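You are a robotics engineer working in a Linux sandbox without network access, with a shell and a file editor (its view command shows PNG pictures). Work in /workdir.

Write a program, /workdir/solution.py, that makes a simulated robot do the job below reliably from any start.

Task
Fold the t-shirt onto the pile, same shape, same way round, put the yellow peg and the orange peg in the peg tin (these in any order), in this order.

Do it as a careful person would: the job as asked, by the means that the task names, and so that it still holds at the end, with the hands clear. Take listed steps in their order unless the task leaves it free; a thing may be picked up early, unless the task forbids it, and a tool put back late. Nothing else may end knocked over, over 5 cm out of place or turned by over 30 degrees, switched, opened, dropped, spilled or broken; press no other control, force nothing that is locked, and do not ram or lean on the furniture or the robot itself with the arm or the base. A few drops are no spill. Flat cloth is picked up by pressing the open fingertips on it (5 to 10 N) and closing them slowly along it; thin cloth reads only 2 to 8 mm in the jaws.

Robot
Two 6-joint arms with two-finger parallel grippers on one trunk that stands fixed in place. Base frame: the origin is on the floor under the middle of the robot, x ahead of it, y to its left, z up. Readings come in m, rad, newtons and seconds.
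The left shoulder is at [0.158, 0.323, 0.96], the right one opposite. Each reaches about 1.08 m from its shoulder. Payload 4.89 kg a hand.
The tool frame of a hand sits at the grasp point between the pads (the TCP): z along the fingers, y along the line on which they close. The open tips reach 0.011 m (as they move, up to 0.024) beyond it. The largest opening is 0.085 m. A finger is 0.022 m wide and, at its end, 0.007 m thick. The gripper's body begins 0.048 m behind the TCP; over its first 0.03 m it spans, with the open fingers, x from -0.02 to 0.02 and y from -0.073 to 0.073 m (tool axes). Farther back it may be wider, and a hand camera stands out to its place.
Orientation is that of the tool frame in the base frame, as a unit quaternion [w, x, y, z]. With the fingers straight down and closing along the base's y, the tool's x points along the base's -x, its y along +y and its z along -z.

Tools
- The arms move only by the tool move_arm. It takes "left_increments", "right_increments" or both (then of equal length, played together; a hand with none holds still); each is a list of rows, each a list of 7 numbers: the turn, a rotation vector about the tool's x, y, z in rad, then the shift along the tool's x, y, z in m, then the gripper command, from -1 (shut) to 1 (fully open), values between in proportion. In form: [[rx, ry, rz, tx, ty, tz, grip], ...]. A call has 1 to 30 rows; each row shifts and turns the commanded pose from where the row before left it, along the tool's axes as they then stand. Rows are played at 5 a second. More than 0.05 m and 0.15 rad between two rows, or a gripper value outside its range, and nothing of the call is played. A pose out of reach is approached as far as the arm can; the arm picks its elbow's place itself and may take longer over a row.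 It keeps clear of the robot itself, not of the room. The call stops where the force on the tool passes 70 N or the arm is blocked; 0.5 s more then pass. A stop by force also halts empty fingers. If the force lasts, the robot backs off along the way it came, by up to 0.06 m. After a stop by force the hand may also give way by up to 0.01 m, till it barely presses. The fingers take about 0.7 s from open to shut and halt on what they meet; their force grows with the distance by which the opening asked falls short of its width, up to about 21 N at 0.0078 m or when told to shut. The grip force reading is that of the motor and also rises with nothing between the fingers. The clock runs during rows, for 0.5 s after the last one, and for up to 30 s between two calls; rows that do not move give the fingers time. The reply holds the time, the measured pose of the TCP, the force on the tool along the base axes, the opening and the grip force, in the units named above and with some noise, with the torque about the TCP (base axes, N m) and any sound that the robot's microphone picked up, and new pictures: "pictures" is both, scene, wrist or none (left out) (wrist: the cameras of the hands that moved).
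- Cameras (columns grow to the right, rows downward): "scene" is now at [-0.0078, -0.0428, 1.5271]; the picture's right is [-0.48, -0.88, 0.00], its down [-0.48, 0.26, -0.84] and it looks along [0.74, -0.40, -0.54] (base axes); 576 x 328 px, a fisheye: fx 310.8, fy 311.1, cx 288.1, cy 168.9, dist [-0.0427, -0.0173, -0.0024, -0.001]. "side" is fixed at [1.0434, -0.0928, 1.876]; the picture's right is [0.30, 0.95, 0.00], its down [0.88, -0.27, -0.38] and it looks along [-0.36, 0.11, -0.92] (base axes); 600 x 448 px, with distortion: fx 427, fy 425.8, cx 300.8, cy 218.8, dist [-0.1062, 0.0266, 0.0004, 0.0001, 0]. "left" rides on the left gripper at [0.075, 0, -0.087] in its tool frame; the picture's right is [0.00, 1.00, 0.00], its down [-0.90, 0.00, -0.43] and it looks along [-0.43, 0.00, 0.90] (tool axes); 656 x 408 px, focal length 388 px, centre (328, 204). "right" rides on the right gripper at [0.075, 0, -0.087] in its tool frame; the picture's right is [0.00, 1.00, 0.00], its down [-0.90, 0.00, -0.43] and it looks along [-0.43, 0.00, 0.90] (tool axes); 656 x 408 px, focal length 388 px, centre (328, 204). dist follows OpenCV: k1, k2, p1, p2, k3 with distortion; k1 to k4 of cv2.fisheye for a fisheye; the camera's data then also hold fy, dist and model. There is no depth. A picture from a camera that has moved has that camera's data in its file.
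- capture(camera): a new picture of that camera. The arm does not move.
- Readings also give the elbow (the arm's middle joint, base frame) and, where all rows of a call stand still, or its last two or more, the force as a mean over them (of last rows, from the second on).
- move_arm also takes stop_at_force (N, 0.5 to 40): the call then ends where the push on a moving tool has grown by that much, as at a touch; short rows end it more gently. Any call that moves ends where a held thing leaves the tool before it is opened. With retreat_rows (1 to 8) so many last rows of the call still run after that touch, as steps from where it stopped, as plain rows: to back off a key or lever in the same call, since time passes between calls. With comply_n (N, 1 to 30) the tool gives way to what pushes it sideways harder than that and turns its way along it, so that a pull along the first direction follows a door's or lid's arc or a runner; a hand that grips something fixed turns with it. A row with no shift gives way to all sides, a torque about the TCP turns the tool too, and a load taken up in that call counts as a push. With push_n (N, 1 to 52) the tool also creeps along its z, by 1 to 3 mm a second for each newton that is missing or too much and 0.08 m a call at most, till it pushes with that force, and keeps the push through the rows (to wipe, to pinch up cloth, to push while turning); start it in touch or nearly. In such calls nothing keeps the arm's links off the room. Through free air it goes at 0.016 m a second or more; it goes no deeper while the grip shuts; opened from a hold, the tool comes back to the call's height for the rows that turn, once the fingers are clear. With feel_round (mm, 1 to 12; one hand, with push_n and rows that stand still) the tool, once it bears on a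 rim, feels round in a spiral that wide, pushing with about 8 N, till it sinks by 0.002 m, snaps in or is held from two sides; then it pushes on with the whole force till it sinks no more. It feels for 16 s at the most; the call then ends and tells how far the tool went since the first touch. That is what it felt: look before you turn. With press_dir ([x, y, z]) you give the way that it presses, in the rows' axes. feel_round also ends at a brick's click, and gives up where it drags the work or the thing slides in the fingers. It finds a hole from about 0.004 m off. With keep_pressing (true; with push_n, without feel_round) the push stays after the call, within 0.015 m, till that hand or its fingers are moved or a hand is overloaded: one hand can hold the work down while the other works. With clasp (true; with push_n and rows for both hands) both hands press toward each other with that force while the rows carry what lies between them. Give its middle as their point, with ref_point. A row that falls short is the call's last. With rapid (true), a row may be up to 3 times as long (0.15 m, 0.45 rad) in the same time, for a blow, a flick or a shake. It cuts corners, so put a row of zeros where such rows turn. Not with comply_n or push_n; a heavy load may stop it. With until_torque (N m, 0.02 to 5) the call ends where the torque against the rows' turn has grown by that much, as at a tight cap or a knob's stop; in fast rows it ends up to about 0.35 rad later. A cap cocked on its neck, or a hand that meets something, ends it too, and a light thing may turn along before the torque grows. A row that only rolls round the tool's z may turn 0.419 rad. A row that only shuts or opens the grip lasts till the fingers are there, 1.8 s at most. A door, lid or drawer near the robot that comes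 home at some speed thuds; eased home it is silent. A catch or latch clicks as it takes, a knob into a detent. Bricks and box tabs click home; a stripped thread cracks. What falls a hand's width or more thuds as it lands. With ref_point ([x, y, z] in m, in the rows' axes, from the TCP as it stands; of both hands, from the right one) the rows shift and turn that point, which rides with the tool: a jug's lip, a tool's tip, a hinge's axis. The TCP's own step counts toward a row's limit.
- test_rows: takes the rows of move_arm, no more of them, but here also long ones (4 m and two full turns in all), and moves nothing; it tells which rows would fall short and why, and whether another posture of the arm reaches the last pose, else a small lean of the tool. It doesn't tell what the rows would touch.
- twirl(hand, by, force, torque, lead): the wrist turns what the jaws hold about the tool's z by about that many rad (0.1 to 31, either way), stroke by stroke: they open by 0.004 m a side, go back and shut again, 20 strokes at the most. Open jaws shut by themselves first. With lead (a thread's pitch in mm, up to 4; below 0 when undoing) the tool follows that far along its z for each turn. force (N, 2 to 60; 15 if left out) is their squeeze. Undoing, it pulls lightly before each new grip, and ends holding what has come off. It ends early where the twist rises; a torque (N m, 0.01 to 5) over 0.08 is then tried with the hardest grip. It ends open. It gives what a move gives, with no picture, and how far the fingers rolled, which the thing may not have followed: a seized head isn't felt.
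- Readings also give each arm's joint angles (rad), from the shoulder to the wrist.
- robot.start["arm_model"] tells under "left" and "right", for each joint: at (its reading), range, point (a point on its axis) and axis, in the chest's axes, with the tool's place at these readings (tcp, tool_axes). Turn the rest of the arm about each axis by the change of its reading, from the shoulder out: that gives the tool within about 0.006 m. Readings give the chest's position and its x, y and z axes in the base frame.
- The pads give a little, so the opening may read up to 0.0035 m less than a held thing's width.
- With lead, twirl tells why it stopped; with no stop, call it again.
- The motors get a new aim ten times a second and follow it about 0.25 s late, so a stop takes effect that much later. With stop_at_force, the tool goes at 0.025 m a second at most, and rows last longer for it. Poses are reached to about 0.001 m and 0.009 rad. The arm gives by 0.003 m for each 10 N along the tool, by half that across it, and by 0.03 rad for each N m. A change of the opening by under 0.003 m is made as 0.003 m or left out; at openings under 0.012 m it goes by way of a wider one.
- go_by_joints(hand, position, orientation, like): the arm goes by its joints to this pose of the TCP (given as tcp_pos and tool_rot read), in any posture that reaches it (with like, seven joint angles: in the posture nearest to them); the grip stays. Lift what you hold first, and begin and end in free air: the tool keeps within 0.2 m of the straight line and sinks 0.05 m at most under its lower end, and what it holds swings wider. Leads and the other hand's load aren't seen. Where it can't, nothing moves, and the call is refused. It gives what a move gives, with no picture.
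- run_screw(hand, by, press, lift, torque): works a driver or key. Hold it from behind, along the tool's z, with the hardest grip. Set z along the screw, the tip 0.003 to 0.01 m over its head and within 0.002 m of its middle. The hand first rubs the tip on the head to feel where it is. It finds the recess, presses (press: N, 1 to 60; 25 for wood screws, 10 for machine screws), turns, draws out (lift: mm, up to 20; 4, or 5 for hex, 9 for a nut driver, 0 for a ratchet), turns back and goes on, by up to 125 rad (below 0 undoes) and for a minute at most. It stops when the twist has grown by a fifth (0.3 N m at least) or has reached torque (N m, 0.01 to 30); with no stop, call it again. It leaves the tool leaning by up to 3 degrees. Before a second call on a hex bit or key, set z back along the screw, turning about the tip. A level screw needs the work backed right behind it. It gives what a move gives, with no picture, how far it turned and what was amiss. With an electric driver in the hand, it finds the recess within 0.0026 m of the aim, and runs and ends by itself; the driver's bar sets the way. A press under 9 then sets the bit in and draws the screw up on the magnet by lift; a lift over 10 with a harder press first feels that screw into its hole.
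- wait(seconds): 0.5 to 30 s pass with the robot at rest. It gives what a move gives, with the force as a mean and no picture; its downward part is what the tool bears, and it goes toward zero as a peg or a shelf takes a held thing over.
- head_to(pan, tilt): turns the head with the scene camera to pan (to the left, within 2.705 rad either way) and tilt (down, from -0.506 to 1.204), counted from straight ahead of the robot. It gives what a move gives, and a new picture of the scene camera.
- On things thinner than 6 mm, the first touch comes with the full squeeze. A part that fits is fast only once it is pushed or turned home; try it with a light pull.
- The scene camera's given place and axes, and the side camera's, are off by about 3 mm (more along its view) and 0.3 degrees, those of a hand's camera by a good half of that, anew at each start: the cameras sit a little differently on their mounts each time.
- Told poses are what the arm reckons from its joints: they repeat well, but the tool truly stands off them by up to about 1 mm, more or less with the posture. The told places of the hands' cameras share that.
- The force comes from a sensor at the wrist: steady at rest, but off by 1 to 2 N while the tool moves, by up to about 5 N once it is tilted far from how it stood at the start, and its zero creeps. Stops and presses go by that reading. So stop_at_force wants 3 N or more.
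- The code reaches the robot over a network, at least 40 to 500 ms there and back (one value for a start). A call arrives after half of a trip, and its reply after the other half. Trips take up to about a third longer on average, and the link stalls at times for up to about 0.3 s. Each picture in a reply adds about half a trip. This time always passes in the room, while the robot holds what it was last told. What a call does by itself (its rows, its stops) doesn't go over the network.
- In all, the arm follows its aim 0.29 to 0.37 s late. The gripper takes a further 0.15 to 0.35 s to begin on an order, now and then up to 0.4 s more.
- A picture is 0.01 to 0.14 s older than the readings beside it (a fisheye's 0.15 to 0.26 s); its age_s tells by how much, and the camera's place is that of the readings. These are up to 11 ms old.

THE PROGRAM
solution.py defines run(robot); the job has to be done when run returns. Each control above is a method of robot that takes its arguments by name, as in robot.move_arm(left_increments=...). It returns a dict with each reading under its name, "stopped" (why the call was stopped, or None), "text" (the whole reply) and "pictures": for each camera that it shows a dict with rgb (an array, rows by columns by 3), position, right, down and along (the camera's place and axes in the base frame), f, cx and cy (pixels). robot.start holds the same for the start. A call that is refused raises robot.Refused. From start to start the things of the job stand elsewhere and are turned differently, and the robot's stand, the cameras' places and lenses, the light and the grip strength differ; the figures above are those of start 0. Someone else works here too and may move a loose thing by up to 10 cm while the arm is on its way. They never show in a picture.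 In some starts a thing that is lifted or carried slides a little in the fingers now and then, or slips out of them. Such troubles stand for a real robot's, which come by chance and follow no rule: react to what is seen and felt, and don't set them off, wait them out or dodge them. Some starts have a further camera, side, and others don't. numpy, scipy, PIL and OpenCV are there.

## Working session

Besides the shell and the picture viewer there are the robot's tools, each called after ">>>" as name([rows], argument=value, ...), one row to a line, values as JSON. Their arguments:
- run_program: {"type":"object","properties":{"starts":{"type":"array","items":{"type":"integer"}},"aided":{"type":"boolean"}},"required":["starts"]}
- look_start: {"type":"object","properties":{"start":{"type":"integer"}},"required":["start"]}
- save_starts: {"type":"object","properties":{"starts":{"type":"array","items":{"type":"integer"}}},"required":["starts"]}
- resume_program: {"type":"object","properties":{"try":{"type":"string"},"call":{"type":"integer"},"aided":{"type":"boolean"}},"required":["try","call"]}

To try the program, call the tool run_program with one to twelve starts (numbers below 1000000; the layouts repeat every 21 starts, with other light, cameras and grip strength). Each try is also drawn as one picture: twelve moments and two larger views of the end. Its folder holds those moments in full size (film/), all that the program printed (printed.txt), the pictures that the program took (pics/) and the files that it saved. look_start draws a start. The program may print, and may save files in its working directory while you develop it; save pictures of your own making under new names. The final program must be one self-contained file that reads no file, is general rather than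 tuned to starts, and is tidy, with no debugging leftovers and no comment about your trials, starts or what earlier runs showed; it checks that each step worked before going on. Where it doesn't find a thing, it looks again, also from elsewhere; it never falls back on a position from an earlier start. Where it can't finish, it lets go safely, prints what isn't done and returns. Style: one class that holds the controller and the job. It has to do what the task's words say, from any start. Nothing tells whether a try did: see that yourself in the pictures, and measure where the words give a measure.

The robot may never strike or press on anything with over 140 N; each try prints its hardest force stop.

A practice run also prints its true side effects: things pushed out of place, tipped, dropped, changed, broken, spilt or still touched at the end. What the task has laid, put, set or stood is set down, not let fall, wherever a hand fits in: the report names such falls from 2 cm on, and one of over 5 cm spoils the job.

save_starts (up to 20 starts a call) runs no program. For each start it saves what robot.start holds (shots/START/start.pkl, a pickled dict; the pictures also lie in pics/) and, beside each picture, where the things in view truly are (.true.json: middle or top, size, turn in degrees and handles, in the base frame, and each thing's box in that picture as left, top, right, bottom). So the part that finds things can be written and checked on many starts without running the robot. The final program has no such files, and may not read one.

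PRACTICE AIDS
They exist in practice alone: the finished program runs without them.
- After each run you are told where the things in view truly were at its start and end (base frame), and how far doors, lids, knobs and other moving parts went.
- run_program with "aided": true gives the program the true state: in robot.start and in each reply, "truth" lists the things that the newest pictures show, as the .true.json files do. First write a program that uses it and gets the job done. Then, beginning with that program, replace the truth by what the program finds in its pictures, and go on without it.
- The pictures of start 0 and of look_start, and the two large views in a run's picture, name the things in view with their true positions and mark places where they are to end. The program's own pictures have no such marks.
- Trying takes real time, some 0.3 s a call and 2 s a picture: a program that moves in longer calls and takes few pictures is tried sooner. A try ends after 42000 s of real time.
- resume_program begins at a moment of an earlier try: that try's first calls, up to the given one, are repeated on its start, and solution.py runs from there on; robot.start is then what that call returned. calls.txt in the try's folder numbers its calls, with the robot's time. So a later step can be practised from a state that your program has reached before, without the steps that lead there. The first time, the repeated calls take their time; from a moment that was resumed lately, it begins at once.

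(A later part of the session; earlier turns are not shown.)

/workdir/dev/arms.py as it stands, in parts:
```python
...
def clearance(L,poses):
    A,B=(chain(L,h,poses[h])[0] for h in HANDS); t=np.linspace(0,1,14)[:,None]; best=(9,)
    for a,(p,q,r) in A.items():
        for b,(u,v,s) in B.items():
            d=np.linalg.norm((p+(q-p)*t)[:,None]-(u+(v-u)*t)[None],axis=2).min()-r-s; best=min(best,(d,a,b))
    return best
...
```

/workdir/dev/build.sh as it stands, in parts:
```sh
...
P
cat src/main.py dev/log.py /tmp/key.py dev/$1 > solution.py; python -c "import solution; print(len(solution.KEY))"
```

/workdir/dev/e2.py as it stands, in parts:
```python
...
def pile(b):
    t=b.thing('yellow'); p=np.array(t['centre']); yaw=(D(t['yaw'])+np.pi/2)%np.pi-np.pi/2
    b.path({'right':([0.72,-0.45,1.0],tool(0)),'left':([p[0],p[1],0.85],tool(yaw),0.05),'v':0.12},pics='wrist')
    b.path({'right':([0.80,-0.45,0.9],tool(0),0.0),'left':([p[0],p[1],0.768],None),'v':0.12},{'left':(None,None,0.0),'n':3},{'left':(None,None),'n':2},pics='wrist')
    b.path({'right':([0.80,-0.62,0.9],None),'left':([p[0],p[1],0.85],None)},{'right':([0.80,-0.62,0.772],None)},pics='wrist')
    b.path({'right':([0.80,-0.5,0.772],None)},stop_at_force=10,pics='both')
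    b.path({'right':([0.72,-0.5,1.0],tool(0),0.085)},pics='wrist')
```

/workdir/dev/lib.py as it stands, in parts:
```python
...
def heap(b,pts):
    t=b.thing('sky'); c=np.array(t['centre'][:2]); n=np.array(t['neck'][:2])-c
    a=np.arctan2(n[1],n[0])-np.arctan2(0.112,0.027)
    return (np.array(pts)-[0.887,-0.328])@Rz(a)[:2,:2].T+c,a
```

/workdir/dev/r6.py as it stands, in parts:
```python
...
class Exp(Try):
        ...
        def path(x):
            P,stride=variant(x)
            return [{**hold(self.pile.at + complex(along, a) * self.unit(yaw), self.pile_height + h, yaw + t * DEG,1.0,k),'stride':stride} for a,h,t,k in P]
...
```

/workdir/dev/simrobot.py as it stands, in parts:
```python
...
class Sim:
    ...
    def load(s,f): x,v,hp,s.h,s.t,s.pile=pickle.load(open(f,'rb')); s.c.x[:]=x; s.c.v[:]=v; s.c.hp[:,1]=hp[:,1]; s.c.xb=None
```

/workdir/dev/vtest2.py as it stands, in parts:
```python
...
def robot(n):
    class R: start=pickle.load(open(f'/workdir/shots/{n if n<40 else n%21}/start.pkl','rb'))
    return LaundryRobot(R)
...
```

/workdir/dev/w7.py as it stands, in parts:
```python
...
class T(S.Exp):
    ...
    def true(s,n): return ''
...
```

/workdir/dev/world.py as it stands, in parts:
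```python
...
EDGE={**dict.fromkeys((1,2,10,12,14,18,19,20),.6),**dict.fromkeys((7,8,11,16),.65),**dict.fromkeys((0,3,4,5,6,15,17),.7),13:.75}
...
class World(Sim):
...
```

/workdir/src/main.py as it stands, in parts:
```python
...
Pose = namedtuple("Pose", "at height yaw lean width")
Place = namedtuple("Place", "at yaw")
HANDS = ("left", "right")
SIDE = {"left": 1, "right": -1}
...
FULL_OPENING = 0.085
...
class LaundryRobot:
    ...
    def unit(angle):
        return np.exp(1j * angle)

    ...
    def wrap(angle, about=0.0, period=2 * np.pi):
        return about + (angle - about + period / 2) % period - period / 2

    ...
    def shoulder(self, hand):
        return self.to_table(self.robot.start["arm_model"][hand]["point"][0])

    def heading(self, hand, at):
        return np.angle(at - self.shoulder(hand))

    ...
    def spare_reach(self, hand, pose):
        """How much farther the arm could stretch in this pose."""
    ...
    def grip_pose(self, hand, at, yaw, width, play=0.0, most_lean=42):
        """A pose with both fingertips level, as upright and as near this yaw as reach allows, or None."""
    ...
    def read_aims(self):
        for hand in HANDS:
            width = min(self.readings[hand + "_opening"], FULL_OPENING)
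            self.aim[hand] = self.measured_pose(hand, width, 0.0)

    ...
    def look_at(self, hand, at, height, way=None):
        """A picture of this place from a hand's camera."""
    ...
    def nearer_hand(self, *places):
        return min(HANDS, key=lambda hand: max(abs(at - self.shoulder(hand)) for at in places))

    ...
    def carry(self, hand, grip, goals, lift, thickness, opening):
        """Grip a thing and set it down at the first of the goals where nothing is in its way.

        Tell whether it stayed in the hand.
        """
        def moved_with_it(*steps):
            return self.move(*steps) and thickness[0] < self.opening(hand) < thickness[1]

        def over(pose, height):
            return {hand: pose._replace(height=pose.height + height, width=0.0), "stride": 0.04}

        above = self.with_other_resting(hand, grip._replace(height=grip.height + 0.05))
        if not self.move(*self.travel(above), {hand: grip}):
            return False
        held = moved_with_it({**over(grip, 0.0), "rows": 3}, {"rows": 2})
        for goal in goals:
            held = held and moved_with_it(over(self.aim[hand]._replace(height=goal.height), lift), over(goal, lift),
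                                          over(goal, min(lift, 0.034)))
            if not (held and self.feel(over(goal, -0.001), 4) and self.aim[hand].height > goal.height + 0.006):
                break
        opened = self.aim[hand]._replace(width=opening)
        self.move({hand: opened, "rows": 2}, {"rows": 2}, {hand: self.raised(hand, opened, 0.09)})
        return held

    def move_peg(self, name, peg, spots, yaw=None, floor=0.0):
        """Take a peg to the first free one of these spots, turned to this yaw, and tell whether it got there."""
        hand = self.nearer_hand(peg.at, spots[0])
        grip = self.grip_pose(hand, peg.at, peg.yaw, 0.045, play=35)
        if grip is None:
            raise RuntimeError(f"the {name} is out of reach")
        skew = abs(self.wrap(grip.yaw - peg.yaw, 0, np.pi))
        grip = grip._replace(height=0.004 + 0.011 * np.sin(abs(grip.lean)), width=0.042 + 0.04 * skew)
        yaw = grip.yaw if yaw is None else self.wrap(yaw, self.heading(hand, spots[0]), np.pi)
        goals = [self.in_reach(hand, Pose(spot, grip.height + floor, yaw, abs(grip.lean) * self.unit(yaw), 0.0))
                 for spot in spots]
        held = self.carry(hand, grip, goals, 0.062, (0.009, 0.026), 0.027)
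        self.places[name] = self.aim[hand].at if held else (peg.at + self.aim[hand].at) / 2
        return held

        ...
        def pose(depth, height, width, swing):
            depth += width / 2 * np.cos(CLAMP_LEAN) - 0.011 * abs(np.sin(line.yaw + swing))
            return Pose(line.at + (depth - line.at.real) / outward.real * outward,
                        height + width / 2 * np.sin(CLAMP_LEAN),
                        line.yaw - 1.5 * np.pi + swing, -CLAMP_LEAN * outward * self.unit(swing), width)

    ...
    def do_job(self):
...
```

```bash
cd /workdir; cat dev/world.py; head -20 dev/w6.py; head -20 dev/w7.py; for n in $(seq 0 20); do f=$(ls runs/01[5-8]_start*/printed.txt | awk -v n=$n -F'start|/printed' '$2%21==n{print}' | tail -1); [ -n "$f" ] && echo $n $(grep -m1 '>> table' $f | cut -d']' -f2- | cut -c10-) $(grep -m1 '>> pile' $f | cut -d'>' -f3 | cut -c1-32); done
```

```text
import sys,json,glob,pickle; sys.path[:0]=['/workdir/src','/workdir/dev']
from simrobot import *; from sheet import sheet
import main as M
EDGE={**dict.fromkeys((1,2,10,12,14,18,19,20),.6),**dict.fromkeys((7,8,11,16),.65),**dict.fromkeys((0,3,4,5,6,15,17),.7),13:.75}
PILEY={0:-.62,1:-.56,2:-.59,3:-.43,4:-.47,5:-.48,6:-.55,7:-.55,8:-.56,10:-.46,11:-.48,12:-.46,13:-.48,14:-.42,15:-.58,16:-.6,17:-.4,18:-.5,19:-.6,20:-.61}
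u=lambda a:np.exp(1j*a); CO=np.array([1+1j,-1+1j,-1-1j,1-1j]); box=lambda c,a,l,w:c+(CO.real*l+1j*CO.imag*w)/2*u(a)
WOOD=np.array([150,120,80.]); col=lambda a,b,l=0:WOOD*np.exp(np.array([a,0,b])+l)
class World(Sim):
    def __init__(s,n,pa=0,cloth=True,**k):
        s.d=pickle.load(open(f'/workdir/shots/{n}/start.pkl','rb')); e=s.edge0=EDGE[n]; super().__init__(edge=e,pile=(e+0.22,PILEY[n],np.radians(pa)),**k)
        T={}
        for f in glob.glob(f'/workdir/shots/{n}/pics/*.true.json'):
            for t in json.load(open(f))['things']: T[t['name']]=t
        g=lambda k:[complex(*T[k].get('centre',T[k].get('top'))[:2]),np.radians(T[k].get('yaw',0))]
        s.o={'tin':g('peg tin'),'yellow':g('yellow peg'),'orange':g('orange peg')}; s.heap=g('sky blue t-shirt')[0]; s.ends=(s.heap.imag-0.61,s.heap.imag+0.79); s.held={}; s.cloth=False; s.pan=0; s.pics=[]; s.tc=0; s.c.flat((3,3),0,1)
    @property
    def start(s): return {**s.d,**s.rep()}
    def tick(s):
        if s.cloth:
            near=min(np.linalg.norm(s.c.x[:,:3]-H.p,axis=1).min() for H in s.h.values())<0.07 or np.abs(s.c.v).max()>0.01; s.tc+=0.02*near
            super().tick()
        else:
            s.t+=0.02
            for H in s.h.values(): H.p=H.p+(H.cp-H.p)*0.2; H.p1=H.p.copy(); H.R=H.R1=H.cR; H.w+=np.clip(H.cw-H.w,-.003,.003)
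        for h,H in s.h.items():
            R=H.R.as_matrix(); tip=H.p+ext(H.w)*R[:,2]; z=tip[2]-ZT; c=complex(*tip[:2]); y=complex(*R[:2,1]); ya=np.angle(y)
            if h in s.held:
                k,dp,da=s.held[h]; s.o[k]=[c+dp*u(ya),ya+da]
                if H.cw>0.02: del s.held[h]
            elif H.cw<H.w+1e-4 and H.cw<0.016 and H.w<0.02 and z<0.03:
                for k,(p,a) in s.o.items():
                    l=(c-p)/u(a)
                    if (abs(max(abs(l.real)-.07,abs(l.imag)-.045))<.012) if k=='tin' else abs(l.real)<.03 and abs(l.imag)<.018: s.held[h]=(k,(p-c)/u(ya),a-ya if k=='tin' else np.pi/2)
            if z<0.02 and H.w>0.05:
                for _ in range(30):
                    pc=complex(*s.pile[:2]); moved=0
                    for g in(1,-1):
                        f=c+g*y*(H.w/2+0.0035); l=(f-pc)/u(s.pile[2]); dx,dy=0.1255-abs(l.real),0.1055-abs(l.imag)
                        if min(dx,dy)>1e-4:
                            n=-np.sign(l.real) if dx<dy else -1j*np.sign(l.imag); d=min(dx,dy)*n
                            key=(h,g); an=getattr(s,'an',{}); s.an=an; an.setdefault(key,l); tg=((l-an[key])/n).imag; tg=np.clip(tg,-0.5*abs(d),0.5*abs(d)); d=(d+1j*n*tg)*0.3
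                            m=(np.conj(l)*d).imag/0.1**2; q=d*u(s.pile[2]); s.pile[0]+=q.real; s.pile[1]+=q.imag; s.pile[2]+=m; moved=1
                            if s.cloth and s.c.x[:,2].min()>ZT+0.02:
                                x=s.c.x[:,0]+1j*s.c.x[:,1]; x=(x-pc)*u(m)+pc+q; s.c.x[:,0]=x.real; s.c.x[:,1]=x.imag
                            pc=complex(*s.pile[:2])
                    if not moved: break
                s.an={(h,g):(c+g*y*(H.w/2+0.0035)-pc)/u(s.pile[2]) for g in(1,-1)}
    def rep(s):
        r=super().rep()
        for h in s.held: r[h+'_opening']=0.0029 if s.held[h][0]=='tin' else 0.0156
        return r
    def move_arm(s,**k):
        for h in HANDS:
            for r in k.get(h+'_increments',[]):
                f=3 if k.get('rapid') else 1; assert np.linalg.norm(r[:3])<=0.15*f and np.linalg.norm(r[3:6])<=0.05*f,r
        r=super().move_arm(**k)
        if k.get('stop_at_force'):
            for h in HANDS:
                H=s.h[h]; tip=H.p+ext(H.w)*H.R.as_matrix()[:,2]; d=s.support(tip)-tip[2]
                if h+'_increments' in k and d>0:
                    for p in(H.p,H.p1,H.cp): p[2]+=d
                    r=s.rep(); r['stopped']='force'
        return r
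    def head_to(s,pan,tilt): s.pan,s.tilt=pan,tilt; s.t+=1; return s.capture('scene')
    def capture(s,camera):
        if camera=='scene':
            c=dict(s.d['pictures']['scene']); p,t=s.pan,s.tilt; c['along']=np.array([np.cos(p)*np.cos(t),np.sin(p)*np.cos(t),-np.sin(t)]); c['right']=np.array([np.sin(p),-np.cos(p),0]); c['down']=np.cross(c['along'],c['right']); W,Hh=576,328
        else:
            H=s.h[camera]; R=H.R.as_matrix(); c=dict(position=H.p+R@[0.075,0,-0.087],right=R[:,1],down=R@[-0.903,0,-0.43],along=R@[-0.43,0,0.903],f=388,cx=328,cy=204); W,Hh=656,408
        from cam import ray
        d=ray(c,np.dstack(np.meshgrid(np.arange(W),np.arange(Hh)))).reshape(Hh,W,3); P=c['position']+d*((ZT-c['position'][2])/np.minimum(d[...,2:],-1e-3))
        on=(P[...,0]>s.edge0-(0.016 if camera=='scene' else 0))&(P[...,0]<s.edge0+0.75)&(P[...,1]>s.ends[0])&(P[...,1]<s.ends[1]); im=np.where(on[...,None],WOOD,col(0.3,0.17,-0.8)).astype(np.uint8)
        pj=lambda p:np.stack(M.LaundryRobot.project(c,p),-1)
        def prism(q,z0,z1,cl):
            p=np.array([[v.real,v.imag,ZT+z] for v in q for z in(z0,z1)])
            if ((p-c['position'])@c['along']).min()>0.03: cv2.fillConvexPoly(im,cv2.convexHull((pj(p)*16).astype(np.int32)),cl.tolist(),cv2.LINE_AA,4)
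        pc=complex(*s.pile[:2]); prism(box(pc,s.pile[2],.229,.189),0,.021,col(-.22,.38)); prism(box(pc,s.pile[2],.229,.189),.021,.042,col(.45,.28,-.5)); prism(box(pc+.108*u(s.pile[2]),s.pile[2],.015,.08),.042,.042,WOOD)
        prism(box(*s.o['tin'],.14,.09),.02,.04,col(-.62,0,-.2)); prism(box(*s.o['yellow'],.074,.017),0,.016,col(0,-.6)); prism(box(*s.o['orange'],.074,.017),0,.016,col(.35,-.35,-.3))
        if s.heap is not None: prism(s.heap+np.array([0.14j,-0.09+0.05j,-0.07-0.08j,0.08-0.11j,0.08+0.06j]),0,0.01,col(-.55,.57))
        if s.cloth:
            ci,m,z,ids=s.c.draw(lambda x:np.c_[pj(x),(x-c['position'])@c['along']],W,Hh,c['along']); sh=ci.max(2,keepdims=True)/235.*0.5+0.55
            sun=(ci[...,2]>1.5*ci[...,0].astype(float))&(ci[...,1]>1.5*ci[...,0].astype(float)); im=np.where(m[...,None],np.where(sun[...,None],col(0,-.5),col(-.55,.57))*sh,im).clip(0,255).astype(np.uint8)
        c['rgb']=im; c.pop('tints',None); r=s.rep(); r['pictures']={camera:c}; s.pics.append(im[...,::-1]); return r
"""purely kinematic dry run of the shirt steps, with arm clearance"""
import faulthandler; faulthandler.dump_traceback_later(200, exit=True)
import sys; sys.path[:0]=['/workdir/dev','/workdir']
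from world import *; import solution as S, arms, copy
kw=eval('dict('+sys.argv[1]+')'); O=kw.get
S.__dict__.update({k:v for k,v in kw.items() if k.isupper()})
DEG=S.DEG
if O('n')==9:
    r=World(1,O('pa',-25)); e=0.6; r.pile[:2]=e+0.194,-0.346; r.heap=e+0.162+0.016j; r.ends=(-0.6,0.8)
    r.o={'tin':[e+0.073+0.323j,-1.52],'yellow':[e+0.352+0.51j,1.1],'orange':[e+0.19+0.209j,0.97]}
    r.d=copy.deepcopy(r.d); r.d['arm_model']['left']['point'][0]=[e-0.852,0.341,0]; r.d['arm_model']['right']['point'][0]=[e-0.262,-0.257,0]
else:
    r=World(O('n',3),O('pa',0))
    if O('pd'): r.pile[0]=r.edge0+O('pd')
class T(S.Exp):
    def move(s,*steps,**o):
        cur=dict(s.aim); worst=(9,); name=sys._getframe(1).f_code.co_name+'<'+sys._getframe(2).f_code.co_name
        for st in steps:
            nxt={h:st.get(h,cur[h]) for h in HANDS}
            for t in (0.33,0.67,1):
"""purely kinematic dry run of the shirt steps, with arm clearance"""
import faulthandler; faulthandler.dump_traceback_later(200, exit=True)
import sys; sys.path[:0]=['/workdir/dev','/workdir']
from world import *; import solution as S, arms, copy
kw=eval('dict('+sys.argv[1]+')'); O=kw.get
S.__dict__.update({k:v for k,v in kw.items() if k.isupper()})
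DEG=S.DEG
if O('n')==9:
    r=World(1,O('pa',-25)); e=0.6; r.pile[:2]=e+0.194,-0.346; r.heap=e+0.162+0.016j; r.ends=(-0.6,0.8)
    r.o={'tin':[e+0.073+0.323j,-1.52],'yellow':[e+0.352+0.51j,1.1],'orange':[e+0.19+0.209j,0.97]}
    r.d=copy.deepcopy(r.d); r.d['arm_model']['left']['point'][0]=[e-0.852,0.341,0]; r.d['arm_model']['right']['point'][0]=[e-0.262,-0.257,0]
else:
    r=World(O('n',3),O('pa',0))
    if O('pd'): r.pile[0]=r.edge0+O('pd')
class T(S.Exp):
    def move(s,*steps,**o):
        cur=dict(s.aim); worst=(9,); name=sys._getframe(1).f_code.co_name+'<'+sys._getframe(2).f_code.co_name
        for st in steps:
            nxt={h:st.get(h,cur[h]) for h in HANDS}
            for t in (0.33,0.67,1):
0 (0.7009916633424769-0.005002500594138986j) -0.4088740574029839 [-0.945 0.47 ] pile 0.234-0.579j 17.5 size 0.2
1 (0.5960540745689443+0.0011085061507846844j) 0.10655518264490957 [-0.895 0.505] pile 0.177-0.532j -4.1 size 0.2
2 (0.6057277875689597-0.006605431459903932j) -0.6247828667018952 [-0.93 0.475] pile 0.240-0.556j 0.0 size 0.21
3 (0.6966958062764775+0.0025722662798287445j) 0.2115404321696785 [-0.75 0.655] pile 0.225-0.417j -7.8 size 0.2
4 (0.6960123139995934-0.0007577801167836949j) -0.062380484457089776 [-0.735 0.66 ] pile 0.194-0.452j -1.7 size 0.2
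5 (0.7109764930272544-0.008540601062424033j) -0.688232121514893 [-0.8 0.625] pile 0.216-0.455j 5.7 size 0.21
6 (0.7157745655845239-0.001775998652420629j) -0.14216350129744754 [-0.855 0.565] pile 0.249-0.532j -22.6 size 0.
7 (0.6555645977128175+5.4518853378592755e-05j) 0.004764900676733945 [-0.895 0.515] pile 0.236-0.536j -5.2 size 0.2
8 (0.6561004757819912+0.004982982165390141j) 0.4351442633349313 [-0.915 0.5 ] pile 0.183-0.568j -11.0 size 0.
9 (0.4226813913254397-0.42003080427534417j) -44.81978788109057 [-0.565 0.745] pile 0.191-0.341j -24.2 size 0.
10 (0.5954495302558318-0.0031458686375516057j) -0.30270125292454725 [-0.745 0.66 ] pile 0.234-0.435j 18.4 size 0.2
11 (0.651208538214019-0.00716084396692715j) -0.6300126262034156 [-0.78 0.615] pile 0.211-0.456j 3.6 size 0.22
12 (0.6008438969991113-0.0015886215674447222j) -0.15148876341115283 [-0.745 0.655] pile 0.230-0.418j -13.2 size 0.
13 (0.7413478208363409-0.0015328786338040519j) -0.11846983101621385 [-0.795 0.61 ] pile 0.191-0.469j 6.2 size 0.21
14 (0.6053133299087986-0.003336603410321233j) -0.315822149769288 [-0.75 0.66] pile 0.201-0.419j 26.6 size 0.2
15 (0.701560029050697-0.003271882959975213j) -0.2672098149552263 [-0.945 0.475] pile 0.184-0.577j -11.3 size 0.
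16 (0.6506785916694001-0.0006039255086606684j) -0.05317890167804447 [-0.945 0.465] pile 0.184-0.604j 20.6 size 0.2
17 (0.7010057456299701+0.0017659976502951203j) 0.14434118203301313 [-0.75 0.665] pile 0.235-0.382j 0.9 size 0.21
18 (0.5960052371033515+0.0031425935307005447j) 0.3021041866760093 [-0.845 0.555] pile 0.255-0.482j -8.4 size 0.2
19 (0.6033967265335255-0.0013875189123409557j) -0.13175218567223693 [-0.89 0.51] pile 0.217-0.585j 29.1 size 0.2
20 (0.6075678836391467-0.008847369720775208j) -0.8342789873899334 [-0.885 0.52 ] pile 0.271-0.571j 5.2 size 0.21
```

```bash
cd /workdir; cat > dev/w8.py <<'P'
"""w8.py first last: kinematic dry runs of the real program on random layouts"""
import sys,io,contextlib,traceback; sys.path[:0]=['/workdir/dev','/workdir/src']
from world import *; import main as S, arms, copy, collections
DEG=S.DEG
def rel_things():
    out=collections.defaultdict(list)
    for n in EDGE:
        w=World(n)
        for k,(p,a) in w.o.items(): out[k].append(p-complex(w.edge0,w.heap.imag))
        out['heap'].append(w.heap-w.edge0)
    return {k:np.array(v) for k,v in out.items()}
R=rel_things()
if sys.argv[1]=='show':
    for k,v in R.items(): print(k,v.real.min(),v.real.max(),v.imag.min(),v.imag.max())
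    sys.exit()
def make(seed):
    g=np.random.default_rng(seed); r=World(1)
    while True:
        e=r.edge0=r.edge=g.choice([.6,.65,.7,.75,.75]); y=g.uniform(-.36,-.09); r.heap=complex(e+g.uniform(.16,.23),y)
        r.pile[:]=e+g.uniform(.17,.275),y-g.uniform(.23,.35),g.uniform(-30,30)*DEG; r.ends=(y-0.62,y+0.78)
        box=lambda k:complex(e+g.uniform(R[k].real.min(),R[k].real.max()),y+g.uniform(R[k].imag.min(),R[k].imag.max()))
        r.o={k:[box(k),g.uniform(-3,3)] for k in('tin','yellow','orange')}; P=[p for p,a in r.o.values()]
        sh=[0.158+0.42j,0.158-0.42j]
        if min(abs(P[0]-P[1]),abs(P[0]-P[2]),abs(P[1]-P[2])+.03)>.15 and min(abs(p-r.heap) for p in P)>.26 and max(min(abs(p-s) for s in sh) for p in P+[complex(*r.pile[:2]),r.heap])<0.96 and r.pile[1]>-.64: return r
class T(S.LaundryRobot):
    stage='-'
    def move(s,*steps,**o):
        cur=dict(s.aim); name=sys._getframe(1).f_code.co_name+'<'+sys._getframe(2).f_code.co_name
        for st in steps:
            nxt={h:st.get(h,cur[h]) for h in HANDS}
            for t in (0.5,1):
                P={h:S.Pose(*(a+(b-a)*t for a,b in zip(cur[h],nxt[h]))) for h in HANDS}; c=arms.clearance(s,P)
                if c[0]<0.0: s.notes['clear '+name]=min(s.notes.get('clear '+name,9),round(c[0],3))
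                for h,p in P.items():
                    sp=s.spare_reach(h,p)
                    if sp<-0.003: s.notes['reach '+name+h[0]]=min(s.notes.get('reach '+name+h[0],9),round(float(sp),3))
                    if t==1 and h in st and p.height<0.03 and s.stage!='Y' and 'measure_table' not in name and abs(p.lean)>54*DEG: s.notes['lean '+name+h[0]]=round(abs(p.lean)/DEG)
            cur=nxt
        return super().move(*steps,**o)
    def opening(s,h): return 0.005 if s.stage in 'AHMY' else super().opening(h)
    def measure_table(s): s.origin=complex(s.robot.edge0); s.inward=1+0j; s.read_aims()
    def spread_shirt(s): s.stage='A'; S.LaundryRobot.spread_shirt(s); s.robot.heap=None
    def hem_grips(s): s.stage='H'; return {h:s.grip_pose(h,s.spread_spot.at+complex(0.26+0.04*g,0.11*g-0.04)*s.unit(s.hem_way),s.hem_way,S.PINCH_WIDTH,play=45) for h,g in S.SIDE.items()}
    def waist(s): s.stage='M'; return {h:complex(0.08,s.shirt_line+0.122*g) for h,g in S.SIDE.items()}
    def middle_line(s): s.stage='Y'; s.look_at('left',s.places['shirt'],0.33,way=-np.pi/2); return S.Place(complex(0.18,s.halving_line),np.pi)
    def packet_place(s): s.stage='-'; s.look_at('right',s.pile.at,0.33); return S.Place(complex(*s.robot.pile[:2])-s.origin,s.robot.pile[2])
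    def lies_neatly(s): return True
    def push_pile(s,g): s.pushes+=1; super().push_pile(g)
    def feel(s,st,f):
        if s.stage=='Y': s.move(st); return False
        s.move(st,stop_at_force=f); return bool(s.readings['stopped'])
for seed in range(int(sys.argv[1]),int(sys.argv[2])):
    r=make(seed); p0=np.array(r.pile); t0=r.o['tin'][0]; head=f"{seed} edge {r.edge0} heap {r.heap-r.edge0:.2f} pile {p0[0]-r.edge0:.2f} {p0[1]:.2f} {p0[2]/DEG:.0f}"
    t=T(r); t.notes={}; t.pushes=0; o=io.StringIO()
    with contextlib.redirect_stdout(o):
        try: t.do_job()
        except Exception: print(traceback.format_exc()[-400:])
    print(head,f"| pushes {t.pushes} pile off {np.hypot(*(r.pile[:2]-p0[:2]))*1000:.0f} {(r.pile[2]-p0[2])/DEG:.0f} tin {abs(r.o['tin'][0]-t0)*1000:.0f} pegs",*[f"{abs(r.o[k][0]-r.o['tin'][0])*1000:.0f}" for k in('yellow','orange')],f't {r.t:.0f}',t.notes or '',o.getvalue().strip(),flush=True)
P
python dev/w8.py show; (OMP_NUM_THREADS=1 timeout 550 python dev/w8.py 0 25 > /tmp/a.txt 2>&1 &  OMP_NUM_THREADS=1 timeout 550 python dev/w8.py 25 50 > /tmp/b.txt 2>&1; wait); cat /tmp/a.txt /tmp/b.txt | cut -c1-420
```

```text
tin 0.07600000000000007 0.22000000000000008 0.293 0.604
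yellow 0.07600000000000007 0.402 0.278 0.67
orange 0.126 0.43400000000000005 0.28 0.5880000000000001
heap 0.17200000000000004 0.2260000000000001 -0.356 -0.098
0 edge 0.7 heap 0.20-0.20j pile 0.27 -0.44 -0 | pushes 10 pile off 3 1 tin 1 pegs 22 24 t 234  
1 edge 0.7 heap 0.18-0.26j pile 0.24 -0.51 -6 | pushes 7 pile off 9 0 tin 0 pegs 22 24 t 214  
2 edge 0.6 heap 0.18-0.17j pile 0.22 -0.43 -24 | pushes 6 pile off 6 0 tin 0 pegs 22 24 t 157  
3 edge 0.6 heap 0.17-0.31j pile 0.25 -0.63 4 | pushes 6 pile off 7 0 tin 1 pegs 22 24 t 207  
4 edge 0.65 heap 0.17-0.26j pile 0.19 -0.61 23 | pushes 7 pile off 6 0 tin 1 pegs 24 22 t 199  
5 edge 0.6 heap 0.20-0.14j pile 0.22 -0.40 -29 | pushes 5 pile off 7 0 tin 1 pegs 22 25 t 175  
6 edge 0.7 heap 0.22-0.14j pile 0.18 -0.40 17 | pushes 8 pile off 8 0 tin 1 pegs 22 23 t 213  
7 edge 0.7 heap 0.20-0.20j pile 0.24 -0.51 -21 | pushes 7 pile off 7 -0 tin 1 pegs 23 24 t 214  
8 edge 0.65 heap 0.18-0.20j pile 0.18 -0.47 -24 | pushes 6 pile off 8 0 tin 1 pegs 23 22 t 197  
9 edge 0.65 heap 0.17-0.25j pile 0.21 -0.53 4 | pushes 6 pile off 12 1 tin 1 pegs 24 22 t 198  
10 edge 0.65 heap 0.22-0.32j pile 0.19 -0.61 -21 | pushes 5 pile off 10 0 tin 1 pegs 23 290 t 180  Not done: putting the pegs in the tin, as the orange peg is out of reach.
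11 edge 0.65 heap 0.16-0.31j pile 0.26 -0.60 -22 | pushes 4 pile off 7 -0 tin 1 pegs 24 22 t 195  
12 edge 0.65 heap 0.19-0.24j pile 0.27 -0.50 -19 | pushes 4 pile off 6 0 tin 0 pegs 22 24 t 156  
13 edge 0.65 heap 0.19-0.26j pile 0.26 -0.55 -19 | pushes 4 pile off 6 0 tin 1 pegs 23 22 t 192  
14 edge 0.6 heap 0.21-0.11j pile 0.27 -0.43 25 | pushes 7 pile off 5 1 tin 0 pegs 23 22 t 177  
15 edge 0.65 heap 0.18-0.25j pile 0.19 -0.51 -12 | pushes 6 pile off 7 1 tin 1 pegs 24 22 t 205  
16 edge 0.6 heap 0.16-0.20j pile 0.25 -0.47 2 | pushes 6 pile off 8 0 tin 0 pegs 23 23 t 173  
17 edge 0.75 heap 0.20-0.35j pile 0.23 -0.58 -19 | pushes 0 pile off 0 0 tin 4 pegs 281 441 t 71 {'reach moved_with_it<carryl': -0.041, 'reach feel<carryl': -0.041, 'lean feel<carryl': 76, 'reach carry<move_pegl': -0.036, 'lean carry<move_pegl': 76, 'reach look_at<inspectl': -0.012, 'reach feel<carryr': -0.011, 'lean feel<carryr': 77, 'reach carry<move_pegr': -0.011, 'lean carry<move_pegr': 77, 'reach carry<slide_tin
Not done: putting the pegs in the tin, which comes after the folding.
18 edge 0.6 heap 0.18-0.30j pile 0.20 -0.61 4 | pushes 6 pile off 10 1 tin 1 pegs 22 24 t 194  
19 edge 0.7 heap 0.20-0.20j pile 0.24 -0.52 10 | pushes 0 pile off 0 0 tin 0 pegs 210 276 t 24  Not done: folding the t-shirt onto the pile, as the orange peg is out of reach.
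Not done: putting the pegs in the tin, which comes after the folding.
20 edge 0.6 heap 0.23-0.25j pile 0.21 -0.55 -7 | pushes 6 pile off 12 1 tin 0 pegs 22 23 t 208  
21 edge 0.6 heap 0.17-0.15j pile 0.25 -0.44 3 | pushes 6 pile off 10 0 tin 1 pegs 23 23 t 193  
22 edge 0.65 heap 0.19-0.14j pile 0.18 -0.42 25 | pushes 8 pile off 9 1 tin 0 pegs 24 21 t 198  
23 edge 0.7 heap 0.23-0.13j pile 0.24 -0.46 -0 | pushes 7 pile off 8 0 tin 0 pegs 23 23 t 211  
24 edge 0.7 heap 0.17-0.22j pile 0.27 -0.55 -11 | pushes 8 pile off 7 2 tin 1 pegs 22 22 t 219  
25 edge 0.6 heap 0.20-0.21j pile 0.25 -0.48 -5 | pushes 6 pile off 9 0 tin 1 pegs 22 23 t 196  
26 edge 0.7 heap 0.20-0.29j pile 0.26 -0.56 24 | pushes 11 pile off 4 -0 tin 2 pegs 23 23 t 258  
27 edge 0.6 heap 0.17-0.28j pile 0.20 -0.62 17 | pushes 6 pile off 12 1 tin 1 pegs 23 24 t 188  
28 edge 0.6 heap 0.22-0.09j pile 0.24 -0.39 19 | pushes 9 pile off 7 0 tin 0 pegs 22 22 t 181  
29 edge 0.65 heap 0.19-0.10j pile 0.19 -0.37 13 | pushes 8 pile off 8 0 tin 0 pegs 23 24 t 184  
30 edge 0.6 heap 0.17-0.24j pile 0.23 -0.57 22 | pushes 6 pile off 11 1 tin 1 pegs 23 24 t 193  
31 edge 0.6 heap 0.21-0.22j pile 0.21 -0.54 29 | pushes 6 pile off 11 2 tin 1 pegs 23 24 t 198  
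32 edge 0.7 heap 0.17-0.19j pile 0.23 -0.52 -8 | pushes 5 pile off 9 3 tin 1 pegs 23 22 t 204  
33 edge 0.6 heap 0.22-0.14j pile 0.20 -0.40 2 | pushes 8 pile off 7 0 tin 0 pegs 23 23 t 181  
34 edge 0.6 heap 0.18-0.12j pile 0.24 -0.41 17 | pushes 8 pile off 8 1 tin 0 pegs 22 23 t 179  
35 edge 0.6 heap 0.23-0.24j pile 0.27 -0.48 -30 | pushes 4 pile off 6 0 tin 0 pegs 23 23 t 159  
36 edge 0.65 heap 0.22-0.25j pile 0.21 -0.56 1 | pushes 6 pile off 8 -0 tin 0 pegs 23 22 t 202  
37 edge 0.6 heap 0.19-0.24j pile 0.23 -0.48 11 | pushes 6 pile off 9 0 tin 0 pegs 23 23 t 173  
38 edge 0.6 heap 0.20-0.14j pile 0.25 -0.44 -27 | pushes 4 pile off 4 2 tin 0 pegs 22 24 t 152  
39 edge 0.7 heap 0.20-0.23j pile 0.27 -0.56 -23 | pushes 0 pile off 0 0 tin 0 pegs 274 175 t 26  Not done: folding the t-shirt onto the pile, as the orange peg is out of reach.
Not done: putting the pegs in the tin, which comes after the folding.
40 edge 0.6 heap 0.17-0.24j pile 0.24 -0.53 -22 | pushes 5 pile off 8 0 tin 1 pegs 23 22 t 185  
41 edge 0.6 heap 0.22-0.25j pile 0.25 -0.49 23 | pushes 6 pile off 9 0 tin 0 pegs 23 23 t 182  
42 edge 0.75 heap 0.20-0.27j pile 0.22 -0.50 20 | pushes 0 pile off 0 0 tin 0 pegs 395 208 t 26  Not done: folding the t-shirt onto the pile, as the orange peg is out of reach.
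Not done: putting the pegs in the tin, which comes after the folding.
43 edge 0.65 heap 0.17-0.20j pile 0.23 -0.54 -13 | pushes 5 pile off 8 1 tin 0 pegs 22 23 t 197  
44 edge 0.7 heap 0.20-0.10j pile 0.19 -0.42 2 | pushes 7 pile off 12 1 tin 1 pegs 24 23 t 195  
45 edge 0.7 heap 0.22-0.23j pile 0.26 -0.54 -27 | pushes 8 pile off 7 0 tin 1 pegs 23 23 t 225  
46 edge 0.75 heap 0.17-0.21j pile 0.19 -0.50 30 | pushes 7 pile off 3 1 tin 4 pegs 22 24 t 222 {'reach moved_with_it<carryl': -0.04, 'reach feel<carryl': -0.04, 'reach carry<slide_tinl': -0.041, 'reach look_at<inspectl': -0.007} 
47 edge 0.65 heap 0.19-0.16j pile 0.22 -0.43 28 | pushes 7 pile off 10 1 tin 1 pegs 24 22 t 204  
48 edge 0.65 heap 0.23-0.34j pile 0.17 -0.62 6 | pushes 6 pile off 12 1 tin 0 pegs 22 23 t 199  
49 edge 0.65 heap 0.16-0.21j pile 0.18 -0.53 -28 | pushes 6 pile off 9 0 tin 0 pegs 23 22 t 193  
```

```bash
cd /workdir; cat > /tmp/dbg.py <<'P'
import sys; sys.argv=['w8','0','0']; exec(open('/workdir/dev/w8.py').read())
class D(T):
    def move_peg(s,n,p,spots,*a,**k):
        print('  peg',n,f'{p.at:.2f} {p.yaw/DEG:.0f} -> {spots[0]:.2f}',{h:(round(abs(p.at-s.shoulder(h)),3),round(abs(spots[0]-s.shoulder(h)),3),round(s.heading(h,p.at)/DEG)) for h in HANDS}); return super().move_peg(n,p,spots,*a,**k)
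    def slide_tin(s,g):
        p=s.places['tin']; print('  tin',f'{p:.2f} -> {g.at:.2f}',{h:(round(abs(p-s.shoulder(h)),3),round(abs(g.at-s.shoulder(h)),3)) for h in HANDS}); super().slide_tin(g)
    def make_room(s): print('  halving',round(s.halving_line,3),'ends',np.round(s.table_ends,2),'spread',s.spread_spot,{k:f'{v:.2f}' for k,v in s.places.items()}); super().make_room()
for seed in (10,19,39,42,17,46):
    r=make(seed); print(seed,r.edge0,r.ends); t=D(r); t.notes={}; t.pushes=0; t.do_job()
P
timeout 500 python /tmp/dbg.py 2>&1 | cut -c1-330
```

```text
10 0.65 (-0.9350231241309516, 0.46497687586904846)
  halving 0.07 ends [-0.93  0.46] spread Place(at=0.04024844399238589j, yaw=np.float64(0.0)) {'shirt': '0.22-0.31j', 'pile': '0.19-0.61j', 'tin': '0.15+0.01j', 'yellow peg': '0.12+0.23j', 'orange peg': '0.42+0.12j'}
  peg yellow peg 0.12+0.24j 56 -> 0.28+0.32j {'left': (np.float64(0.738), np.float64(0.876), -14), 'right': (np.float64(0.97), np.float64(1.142), 43)}
  tin 0.15+0.01j -> 0.15+0.34j {'left': (np.float64(0.848), np.float64(0.744)), 'right': (np.float64(0.859), np.float64(1.061))}
  tin 0.15+0.34j -> 0.15+0.01j {'left': (np.float64(0.744), 0.848), 'right': (np.float64(1.06), 0.859)}
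  peg yellow peg 0.28+0.32j -0 -> 0.16+0.03j {'left': (np.float64(0.875), np.float64(0.839), -7), 'right': (np.float64(1.141), np.float64(0.873), 40)}
  peg orange peg 0.42+0.12j -80 -> 0.32+0.15j {'left': (np.float64(1.051), np.float64(0.949), -16), 'right': (np.float64(1.145), np.float64(1.074), 28)}
Not done: putting the pegs in the tin, as the orange peg is out of reach.
19 0.7 (-0.8155467718643612, 0.5844532281356389)
  halving 0.145 ends [-0.81  0.58] spread Place(at=0.07998282965409143j, yaw=np.float64(0.0)) {'shirt': '0.20-0.19j', 'pile': '0.24-0.52j', 'tin': '0.10+0.24j', 'yellow peg': '0.26+0.26j', 'orange peg': '0.36+0.14j'}
  peg yellow peg 0.26+0.26j -20 -> 0.26+0.39j {'left': (np.float64(0.914), np.float64(0.9), -10), 'right': (np.float64(1.13), np.float64(1.211), 37)}
  peg orange peg 0.37+0.14j 74 -> 0.30+0.49j {'left': (np.float64(1.044), np.float64(0.943), -16), 'right': (np.float64(1.151), np.float64(1.308), 29)}
Not done: folding the t-shirt onto the pile, as the orange peg is out of reach.
Not done: putting the pegs in the tin, which comes after the folding.
39 0.7 (-0.8498910584532928, 0.5501089415467073)
  halving 0.145 ends [-0.85  0.55] spread Place(at=0.08059338455311607j, yaw=np.float64(0.0)) {'shirt': '0.20-0.22j', 'pile': '0.27-0.55j', 'tin': '0.19+0.15j', 'yellow peg': '0.21+0.35j', 'orange peg': '0.36+0.21j'}
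  peg yellow peg 0.21+0.35j -75 -> 0.07+0.39j {'left': (np.float64(0.853), np.float64(0.711), -5), 'right': (np.float64(1.149), np.float64(1.077), 42)}
  peg orange peg 0.36+0.21j 67 -> 0.09+0.49j {'left': (np.float64(1.024), np.float64(0.733), -12), 'right': (np.float64(1.183), np.float64(1.167), 32)}
Not done: folding the t-shirt onto the pile, as the orange peg is out of reach.
Not done: putting the pegs in the tin, which comes after the folding.
42 0.75 (-0.890476370717511, 0.5095236292824892)
  halving 0.235 ends [-0.89  0.5 ] spread Place(at=0.08030993254923235j, yaw=np.float64(0.0)) {'shirt': '0.20-0.26j', 'pile': '0.22-0.51j', 'tin': '0.20+0.07j', 'yellow peg': '0.11+0.27j', 'orange peg': '0.32+0.23j'}
  peg yellow peg 0.11+0.27j -75 -> 0.38+0.42j {'left': (np.float64(0.815), np.float64(1.07), -11), 'right': (np.float64(1.057), np.float64(1.36), 41)}
  peg orange peg 0.33+0.23j -87 -> 0.38+0.07j {'left': (np.float64(1.034), np.float64(1.126), -10), 'right': (np.float64(1.209), np.float64(1.177), 33)}
Not done: folding the t-shirt onto the pile, as the orange peg is out of reach.
Not done: putting the pegs in the tin, which comes after the folding.
17 0.75 (-0.9700701134298223, 0.4299298865701777)
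  halving 0.215 ends [-0.97  0.42] spread Place(at=0.0806939732210858j, yaw=np.float64(0.0)) {'shirt': '0.20-0.34j', 'pile': '0.23-0.58j', 'tin': '0.09+0.09j', 'yellow peg': '0.22+0.29j', 'orange peg': '0.25-0.01j'}
  peg yellow peg 0.22+0.29j -72 -> 0.38+0.13j {'left': (np.float64(0.922), np.float64(1.109), -8), 'right': (np.float64(1.155), np.float64(1.203), 38)}
  peg orange peg 0.25-0.01j -48 -> 0.38-0.26j {'left': (np.float64(1.032), np.float64(1.268), -25), 'right': (np.float64(1.025), np.float64(1.082), 24)}
  tin 0.10+0.09j -> 0.41+0.31j {'left': (np.float64(0.858), np.float64(1.105)), 'right': (np.float64(0.939), np.float64(1.32))}
Not done: folding the t-shirt onto the pile, as the shirt is out of reach.
  tin 0.41+0.31j -> 0.10+0.09j {'left': (np.float64(1.101), 0.858), 'right': (np.float64(1.316), 0.939)}
Not done: putting the pegs in the tin, which comes after the folding.
46 0.75 (-0.8328306291228273, 0.5671693708771726)
  halving 0.235 ends [-0.83  0.56] spread Place(at=0.08033386032790525j, yaw=np.float64(0.0)) {'shirt': '0.17-0.21j', 'pile': '0.19-0.50j', 'tin': '0.12+0.29j', 'yellow peg': '0.14+0.09j', 'orange peg': '0.31+0.10j'}
  peg yellow peg 0.14+0.09j 79 -> 0.14+0.48j {'left': (np.float64(0.897), np.float64(0.832), -21), 'right': (np.float64(0.979), np.float64(1.224), 31)}
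  peg orange peg 0.31+0.10j -64 -> 0.25+0.48j {'left': (np.float64(1.048), np.float64(0.942), -18), 'right': (np.float64(1.126), np.float64(1.301), 28)}
  tin 0.13+0.30j -> 0.41+0.37j {'left': (np.float64(0.827), np.float64(1.101)), 'right': (np.float64(1.087), np.float64(1.354))}
  tin 0.41+0.37j -> 0.13+0.30j {'left': (np.float64(1.097), 0.827), 'right': (np.float64(1.351), 1.087)}
  peg yellow peg 0.14+0.48j -0 -> 0.11+0.29j {'left': (np.float64(0.832), np.float64(0.808), 4), 'right': (np.float64(1.225), np.float64(1.071), 47)}
  peg orange peg 0.25+0.48j 0 -> 0.15+0.30j {'left': (np.float64(0.942), np.float64(0.85), 4), 'right': (np.float64(1.302), np.float64(1.111), 44)}
```

```bash
cd /workdir; cat > /tmp/dbg2.py <<'P'
import sys; sys.argv=['w8','0','0']; exec(open('/workdir/dev/w8.py').read())
r=make(1); t=T(r); sh=t.shoulder('left'); print('shoulder',sh)
for play,ml in ((35,42),(45,42),(50,42),(45,48),(50,48),(55,48)):
    row=[]
    for rel in (0,30,50,60,70,80,90,100,110,120,130,150):
        d=0.9
        while t.grip_pose('left',sh+d,rel*DEG,0.045,play=play,most_lean=ml): d+=0.005
        row.append(f'{d-0.005:.3f}')
    print(play,ml,*row)
for n in EDGE:
    w=World(n); print(n,*[f"{k} {min(abs(p-t.shoulder(h)) for h in HANDS):.3f}" for k,(p,a) in w.o.items()],f"heap {min(abs(w.heap-t.shoulder(h)) for h in HANDS):.3f}")
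import json,glob
print([x for f in glob.glob('shots/0/pics/*scene.true.json') for x in json.load(open(f))['things'] if 'peg' in x['name']])
P
timeout 500 python /tmp/dbg2.py 2>&1 | cut -c1-600
```

```text
shoulder (0.06+0.42j)
35 42 1.060 1.060 1.055 1.045 1.030 1.010 1.000 1.020 1.035 1.050 1.055 1.060
45 42 1.060 1.060 1.060 1.055 1.045 1.030 1.020 1.035 1.050 1.055 1.060 1.060
50 42 1.060 1.060 1.060 1.055 1.050 1.035 1.030 1.045 1.055 1.060 1.060 1.060
45 48 1.070 1.070 1.070 1.060 1.050 1.035 1.025 1.045 1.055 1.065 1.070 1.070
50 48 1.070 1.070 1.070 1.065 1.055 1.040 1.035 1.050 1.060 1.070 1.070 1.070
55 48 1.070 1.070 1.070 1.070 1.060 1.050 1.045 1.055 1.065 1.070 1.070 1.070
1 tin 0.718 yellow 0.635 orange 1.009 heap 0.731
2 tin 0.784 yellow 0.743 orange 0.897 heap 0.733
10 tin 0.701 yellow 0.794 orange 0.843 heap 0.775
12 tin 0.661 yellow 0.673 orange 0.829 heap 0.776
14 tin 0.804 yellow 0.636 orange 0.820 heap 0.784
18 tin 0.801 yellow 0.689 orange 0.907 heap 0.752
19 tin 0.654 yellow 0.920 orange 0.797 heap 0.753
20 tin 0.669 yellow 0.917 orange 0.918 heap 0.729
7 tin 0.834 yellow 1.029 orange 0.782 heap 0.813
8 tin 0.717 yellow 1.000 orange 0.850 heap 0.786
11 tin 0.745 yellow 0.896 orange 0.944 heap 0.839
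16 tin 0.731 yellow 0.869 orange 0.958 heap 0.787
0 tin 0.853 yellow 1.028 orange 0.889 heap 0.832
3 tin 0.742 yellow 0.806 orange 0.856 heap 0.895
4 tin 0.744 yellow 0.895 orange 0.853 heap 0.864
5 tin 0.876 yellow 0.724 orange 0.890 heap 0.877
6 tin 0.930 yellow 0.818 orange 0.880 heap 0.854
15 tin 0.770 yellow 0.910 orange 1.043 heap 0.817
17 tin 0.743 yellow 0.904 orange 0.819 heap 0.912
13 tin 0.884 yellow 0.873 orange 0.820 heap 0.933
[{'name': 'yellow peg', 'centre': [1.012, 0.033, 0.748], 'size': [0.074, 0.018, 0.016], 'yaw': 162.0, 'tilt': 0, 'foot_top_z': [0.74, 0.756], 'box': [146, 208, 153, 224]}, {'name': 'peg tin', 'top': [0.823, 0.038, 0.744], 'size': [0.13, 0.08], 'yaw': -107.0}, {'name': 'orange peg', 'centre': [0.934, 0.26, 0.748], 'size': [0.074, 0.018, 0.016], 'yaw': 30.0, 'tilt': 0, 'foot_top_z': [0.74, 0.756], 'box': [96, 237, 108, 250]}]
```

```bash
cd /workdir; python - <<'P'
s=open('src/main.py').read()
def rep(a,b):
    global s
    assert s.count(a)==1,a
    s=s.replace(a,b)
rep('''        """Grip a thing and set it down at the first of the goals where nothing is in its way.

        Tell whether it stayed in the hand.
        """
''','''        """Grip a thing and set it down at the first of the goals where nothing is in its way.

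        Tell whether it stayed in the hand, by the range of thickness that it has between the fingers.
        """
        shut = max(thickness[0] - 0.009, 0.0)

''')
rep('''pose._replace(height=pose.height + height, width=0.0), "stride": 0.04}''','''pose._replace(height=pose.height + height, width=shut), "stride": 0.04}''')
rep('''        hand = self.nearer_hand(peg.at, spots[0])
        grip = self.grip_pose(hand, peg.at, peg.yaw, 0.045, play=35)
        if grip is None:
            raise RuntimeError(f"the {name} is out of reach")
        skew = abs(self.wrap(grip.yaw - peg.yaw, 0, np.pi))
        grip = grip._replace(height=0.004 + 0.011 * np.sin(abs(grip.lean)), width=0.042 + 0.04 * skew)
''','''        hand = self.nearer_hand(peg.at, spots[0])
        grip, thickness, opening = self.peg_grip(hand, peg)
        if grip is None:
            raise RuntimeError(f"the {name} is out of reach")
        grip = grip._replace(height=0.004 + 0.011 * np.sin(abs(grip.lean)))
''')
rep('''0.062, (0.009, 0.026), 0.027)''','''0.062, thickness, opening)''')
rep('''    def move_peg(self''','''    def peg_grip(self, hand, peg):
        """A grip across the peg or, if it lies crosswise at the end of the arm's reach, on its two ends;
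        with the peg's thickness in that grip and the opening that frees it."""
        grip = self.grip_pose(hand, peg.at, peg.yaw, 0.045, play=35)
        if grip is None:
            return self.grip_pose(hand, peg.at, peg.yaw + np.pi / 2, FULL_OPENING, most_lean=45), (0.068, 0.08), FULL_OPENING
        skew = abs(self.wrap(grip.yaw - peg.yaw, 0, np.pi))
        return grip._replace(width=0.042 + 0.04 * skew), (0.009, 0.026), 0.027

    def move_peg(self''')
rep('''            return self.grip_pose(hand, peg.at, peg.yaw + np.pi / 2, FULL_OPENING, most_lean=45), (0.068, 0.08), FULL_OPENING
''','''            grip = self.grip_pose(hand, peg.at, peg.yaw + np.pi / 2, FULL_OPENING, most_lean=45)
            return grip, (0.068, 0.08), FULL_OPENING
''')
open('src/main.py','w').write(s)
P
cat > /tmp/dbg2.py <<'P'
import sys; sys.argv=['w8','0','0']; exec(open('/workdir/dev/w8.py').read())
r=make(1); t=T(r); sh=t.shoulder('left')
row=[]
for rel in range(0,180,10):
    d=0.9
    while t.peg_grip('left',S.Place(sh+d,rel*DEG))[0]: d+=0.0025
    row.append(f'{rel}:{d-0.0025:.3f}')
print(*row)
P
python /tmp/dbg2.py
```

```text
0:1.062 10:1.062 20:1.062 30:1.062 40:1.060 50:1.055 60:1.045 70:1.050 80:1.057 90:1.057 100:1.055 110:1.045 120:1.050 130:1.057 140:1.062 150:1.062 160:1.062 170:1.062
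```

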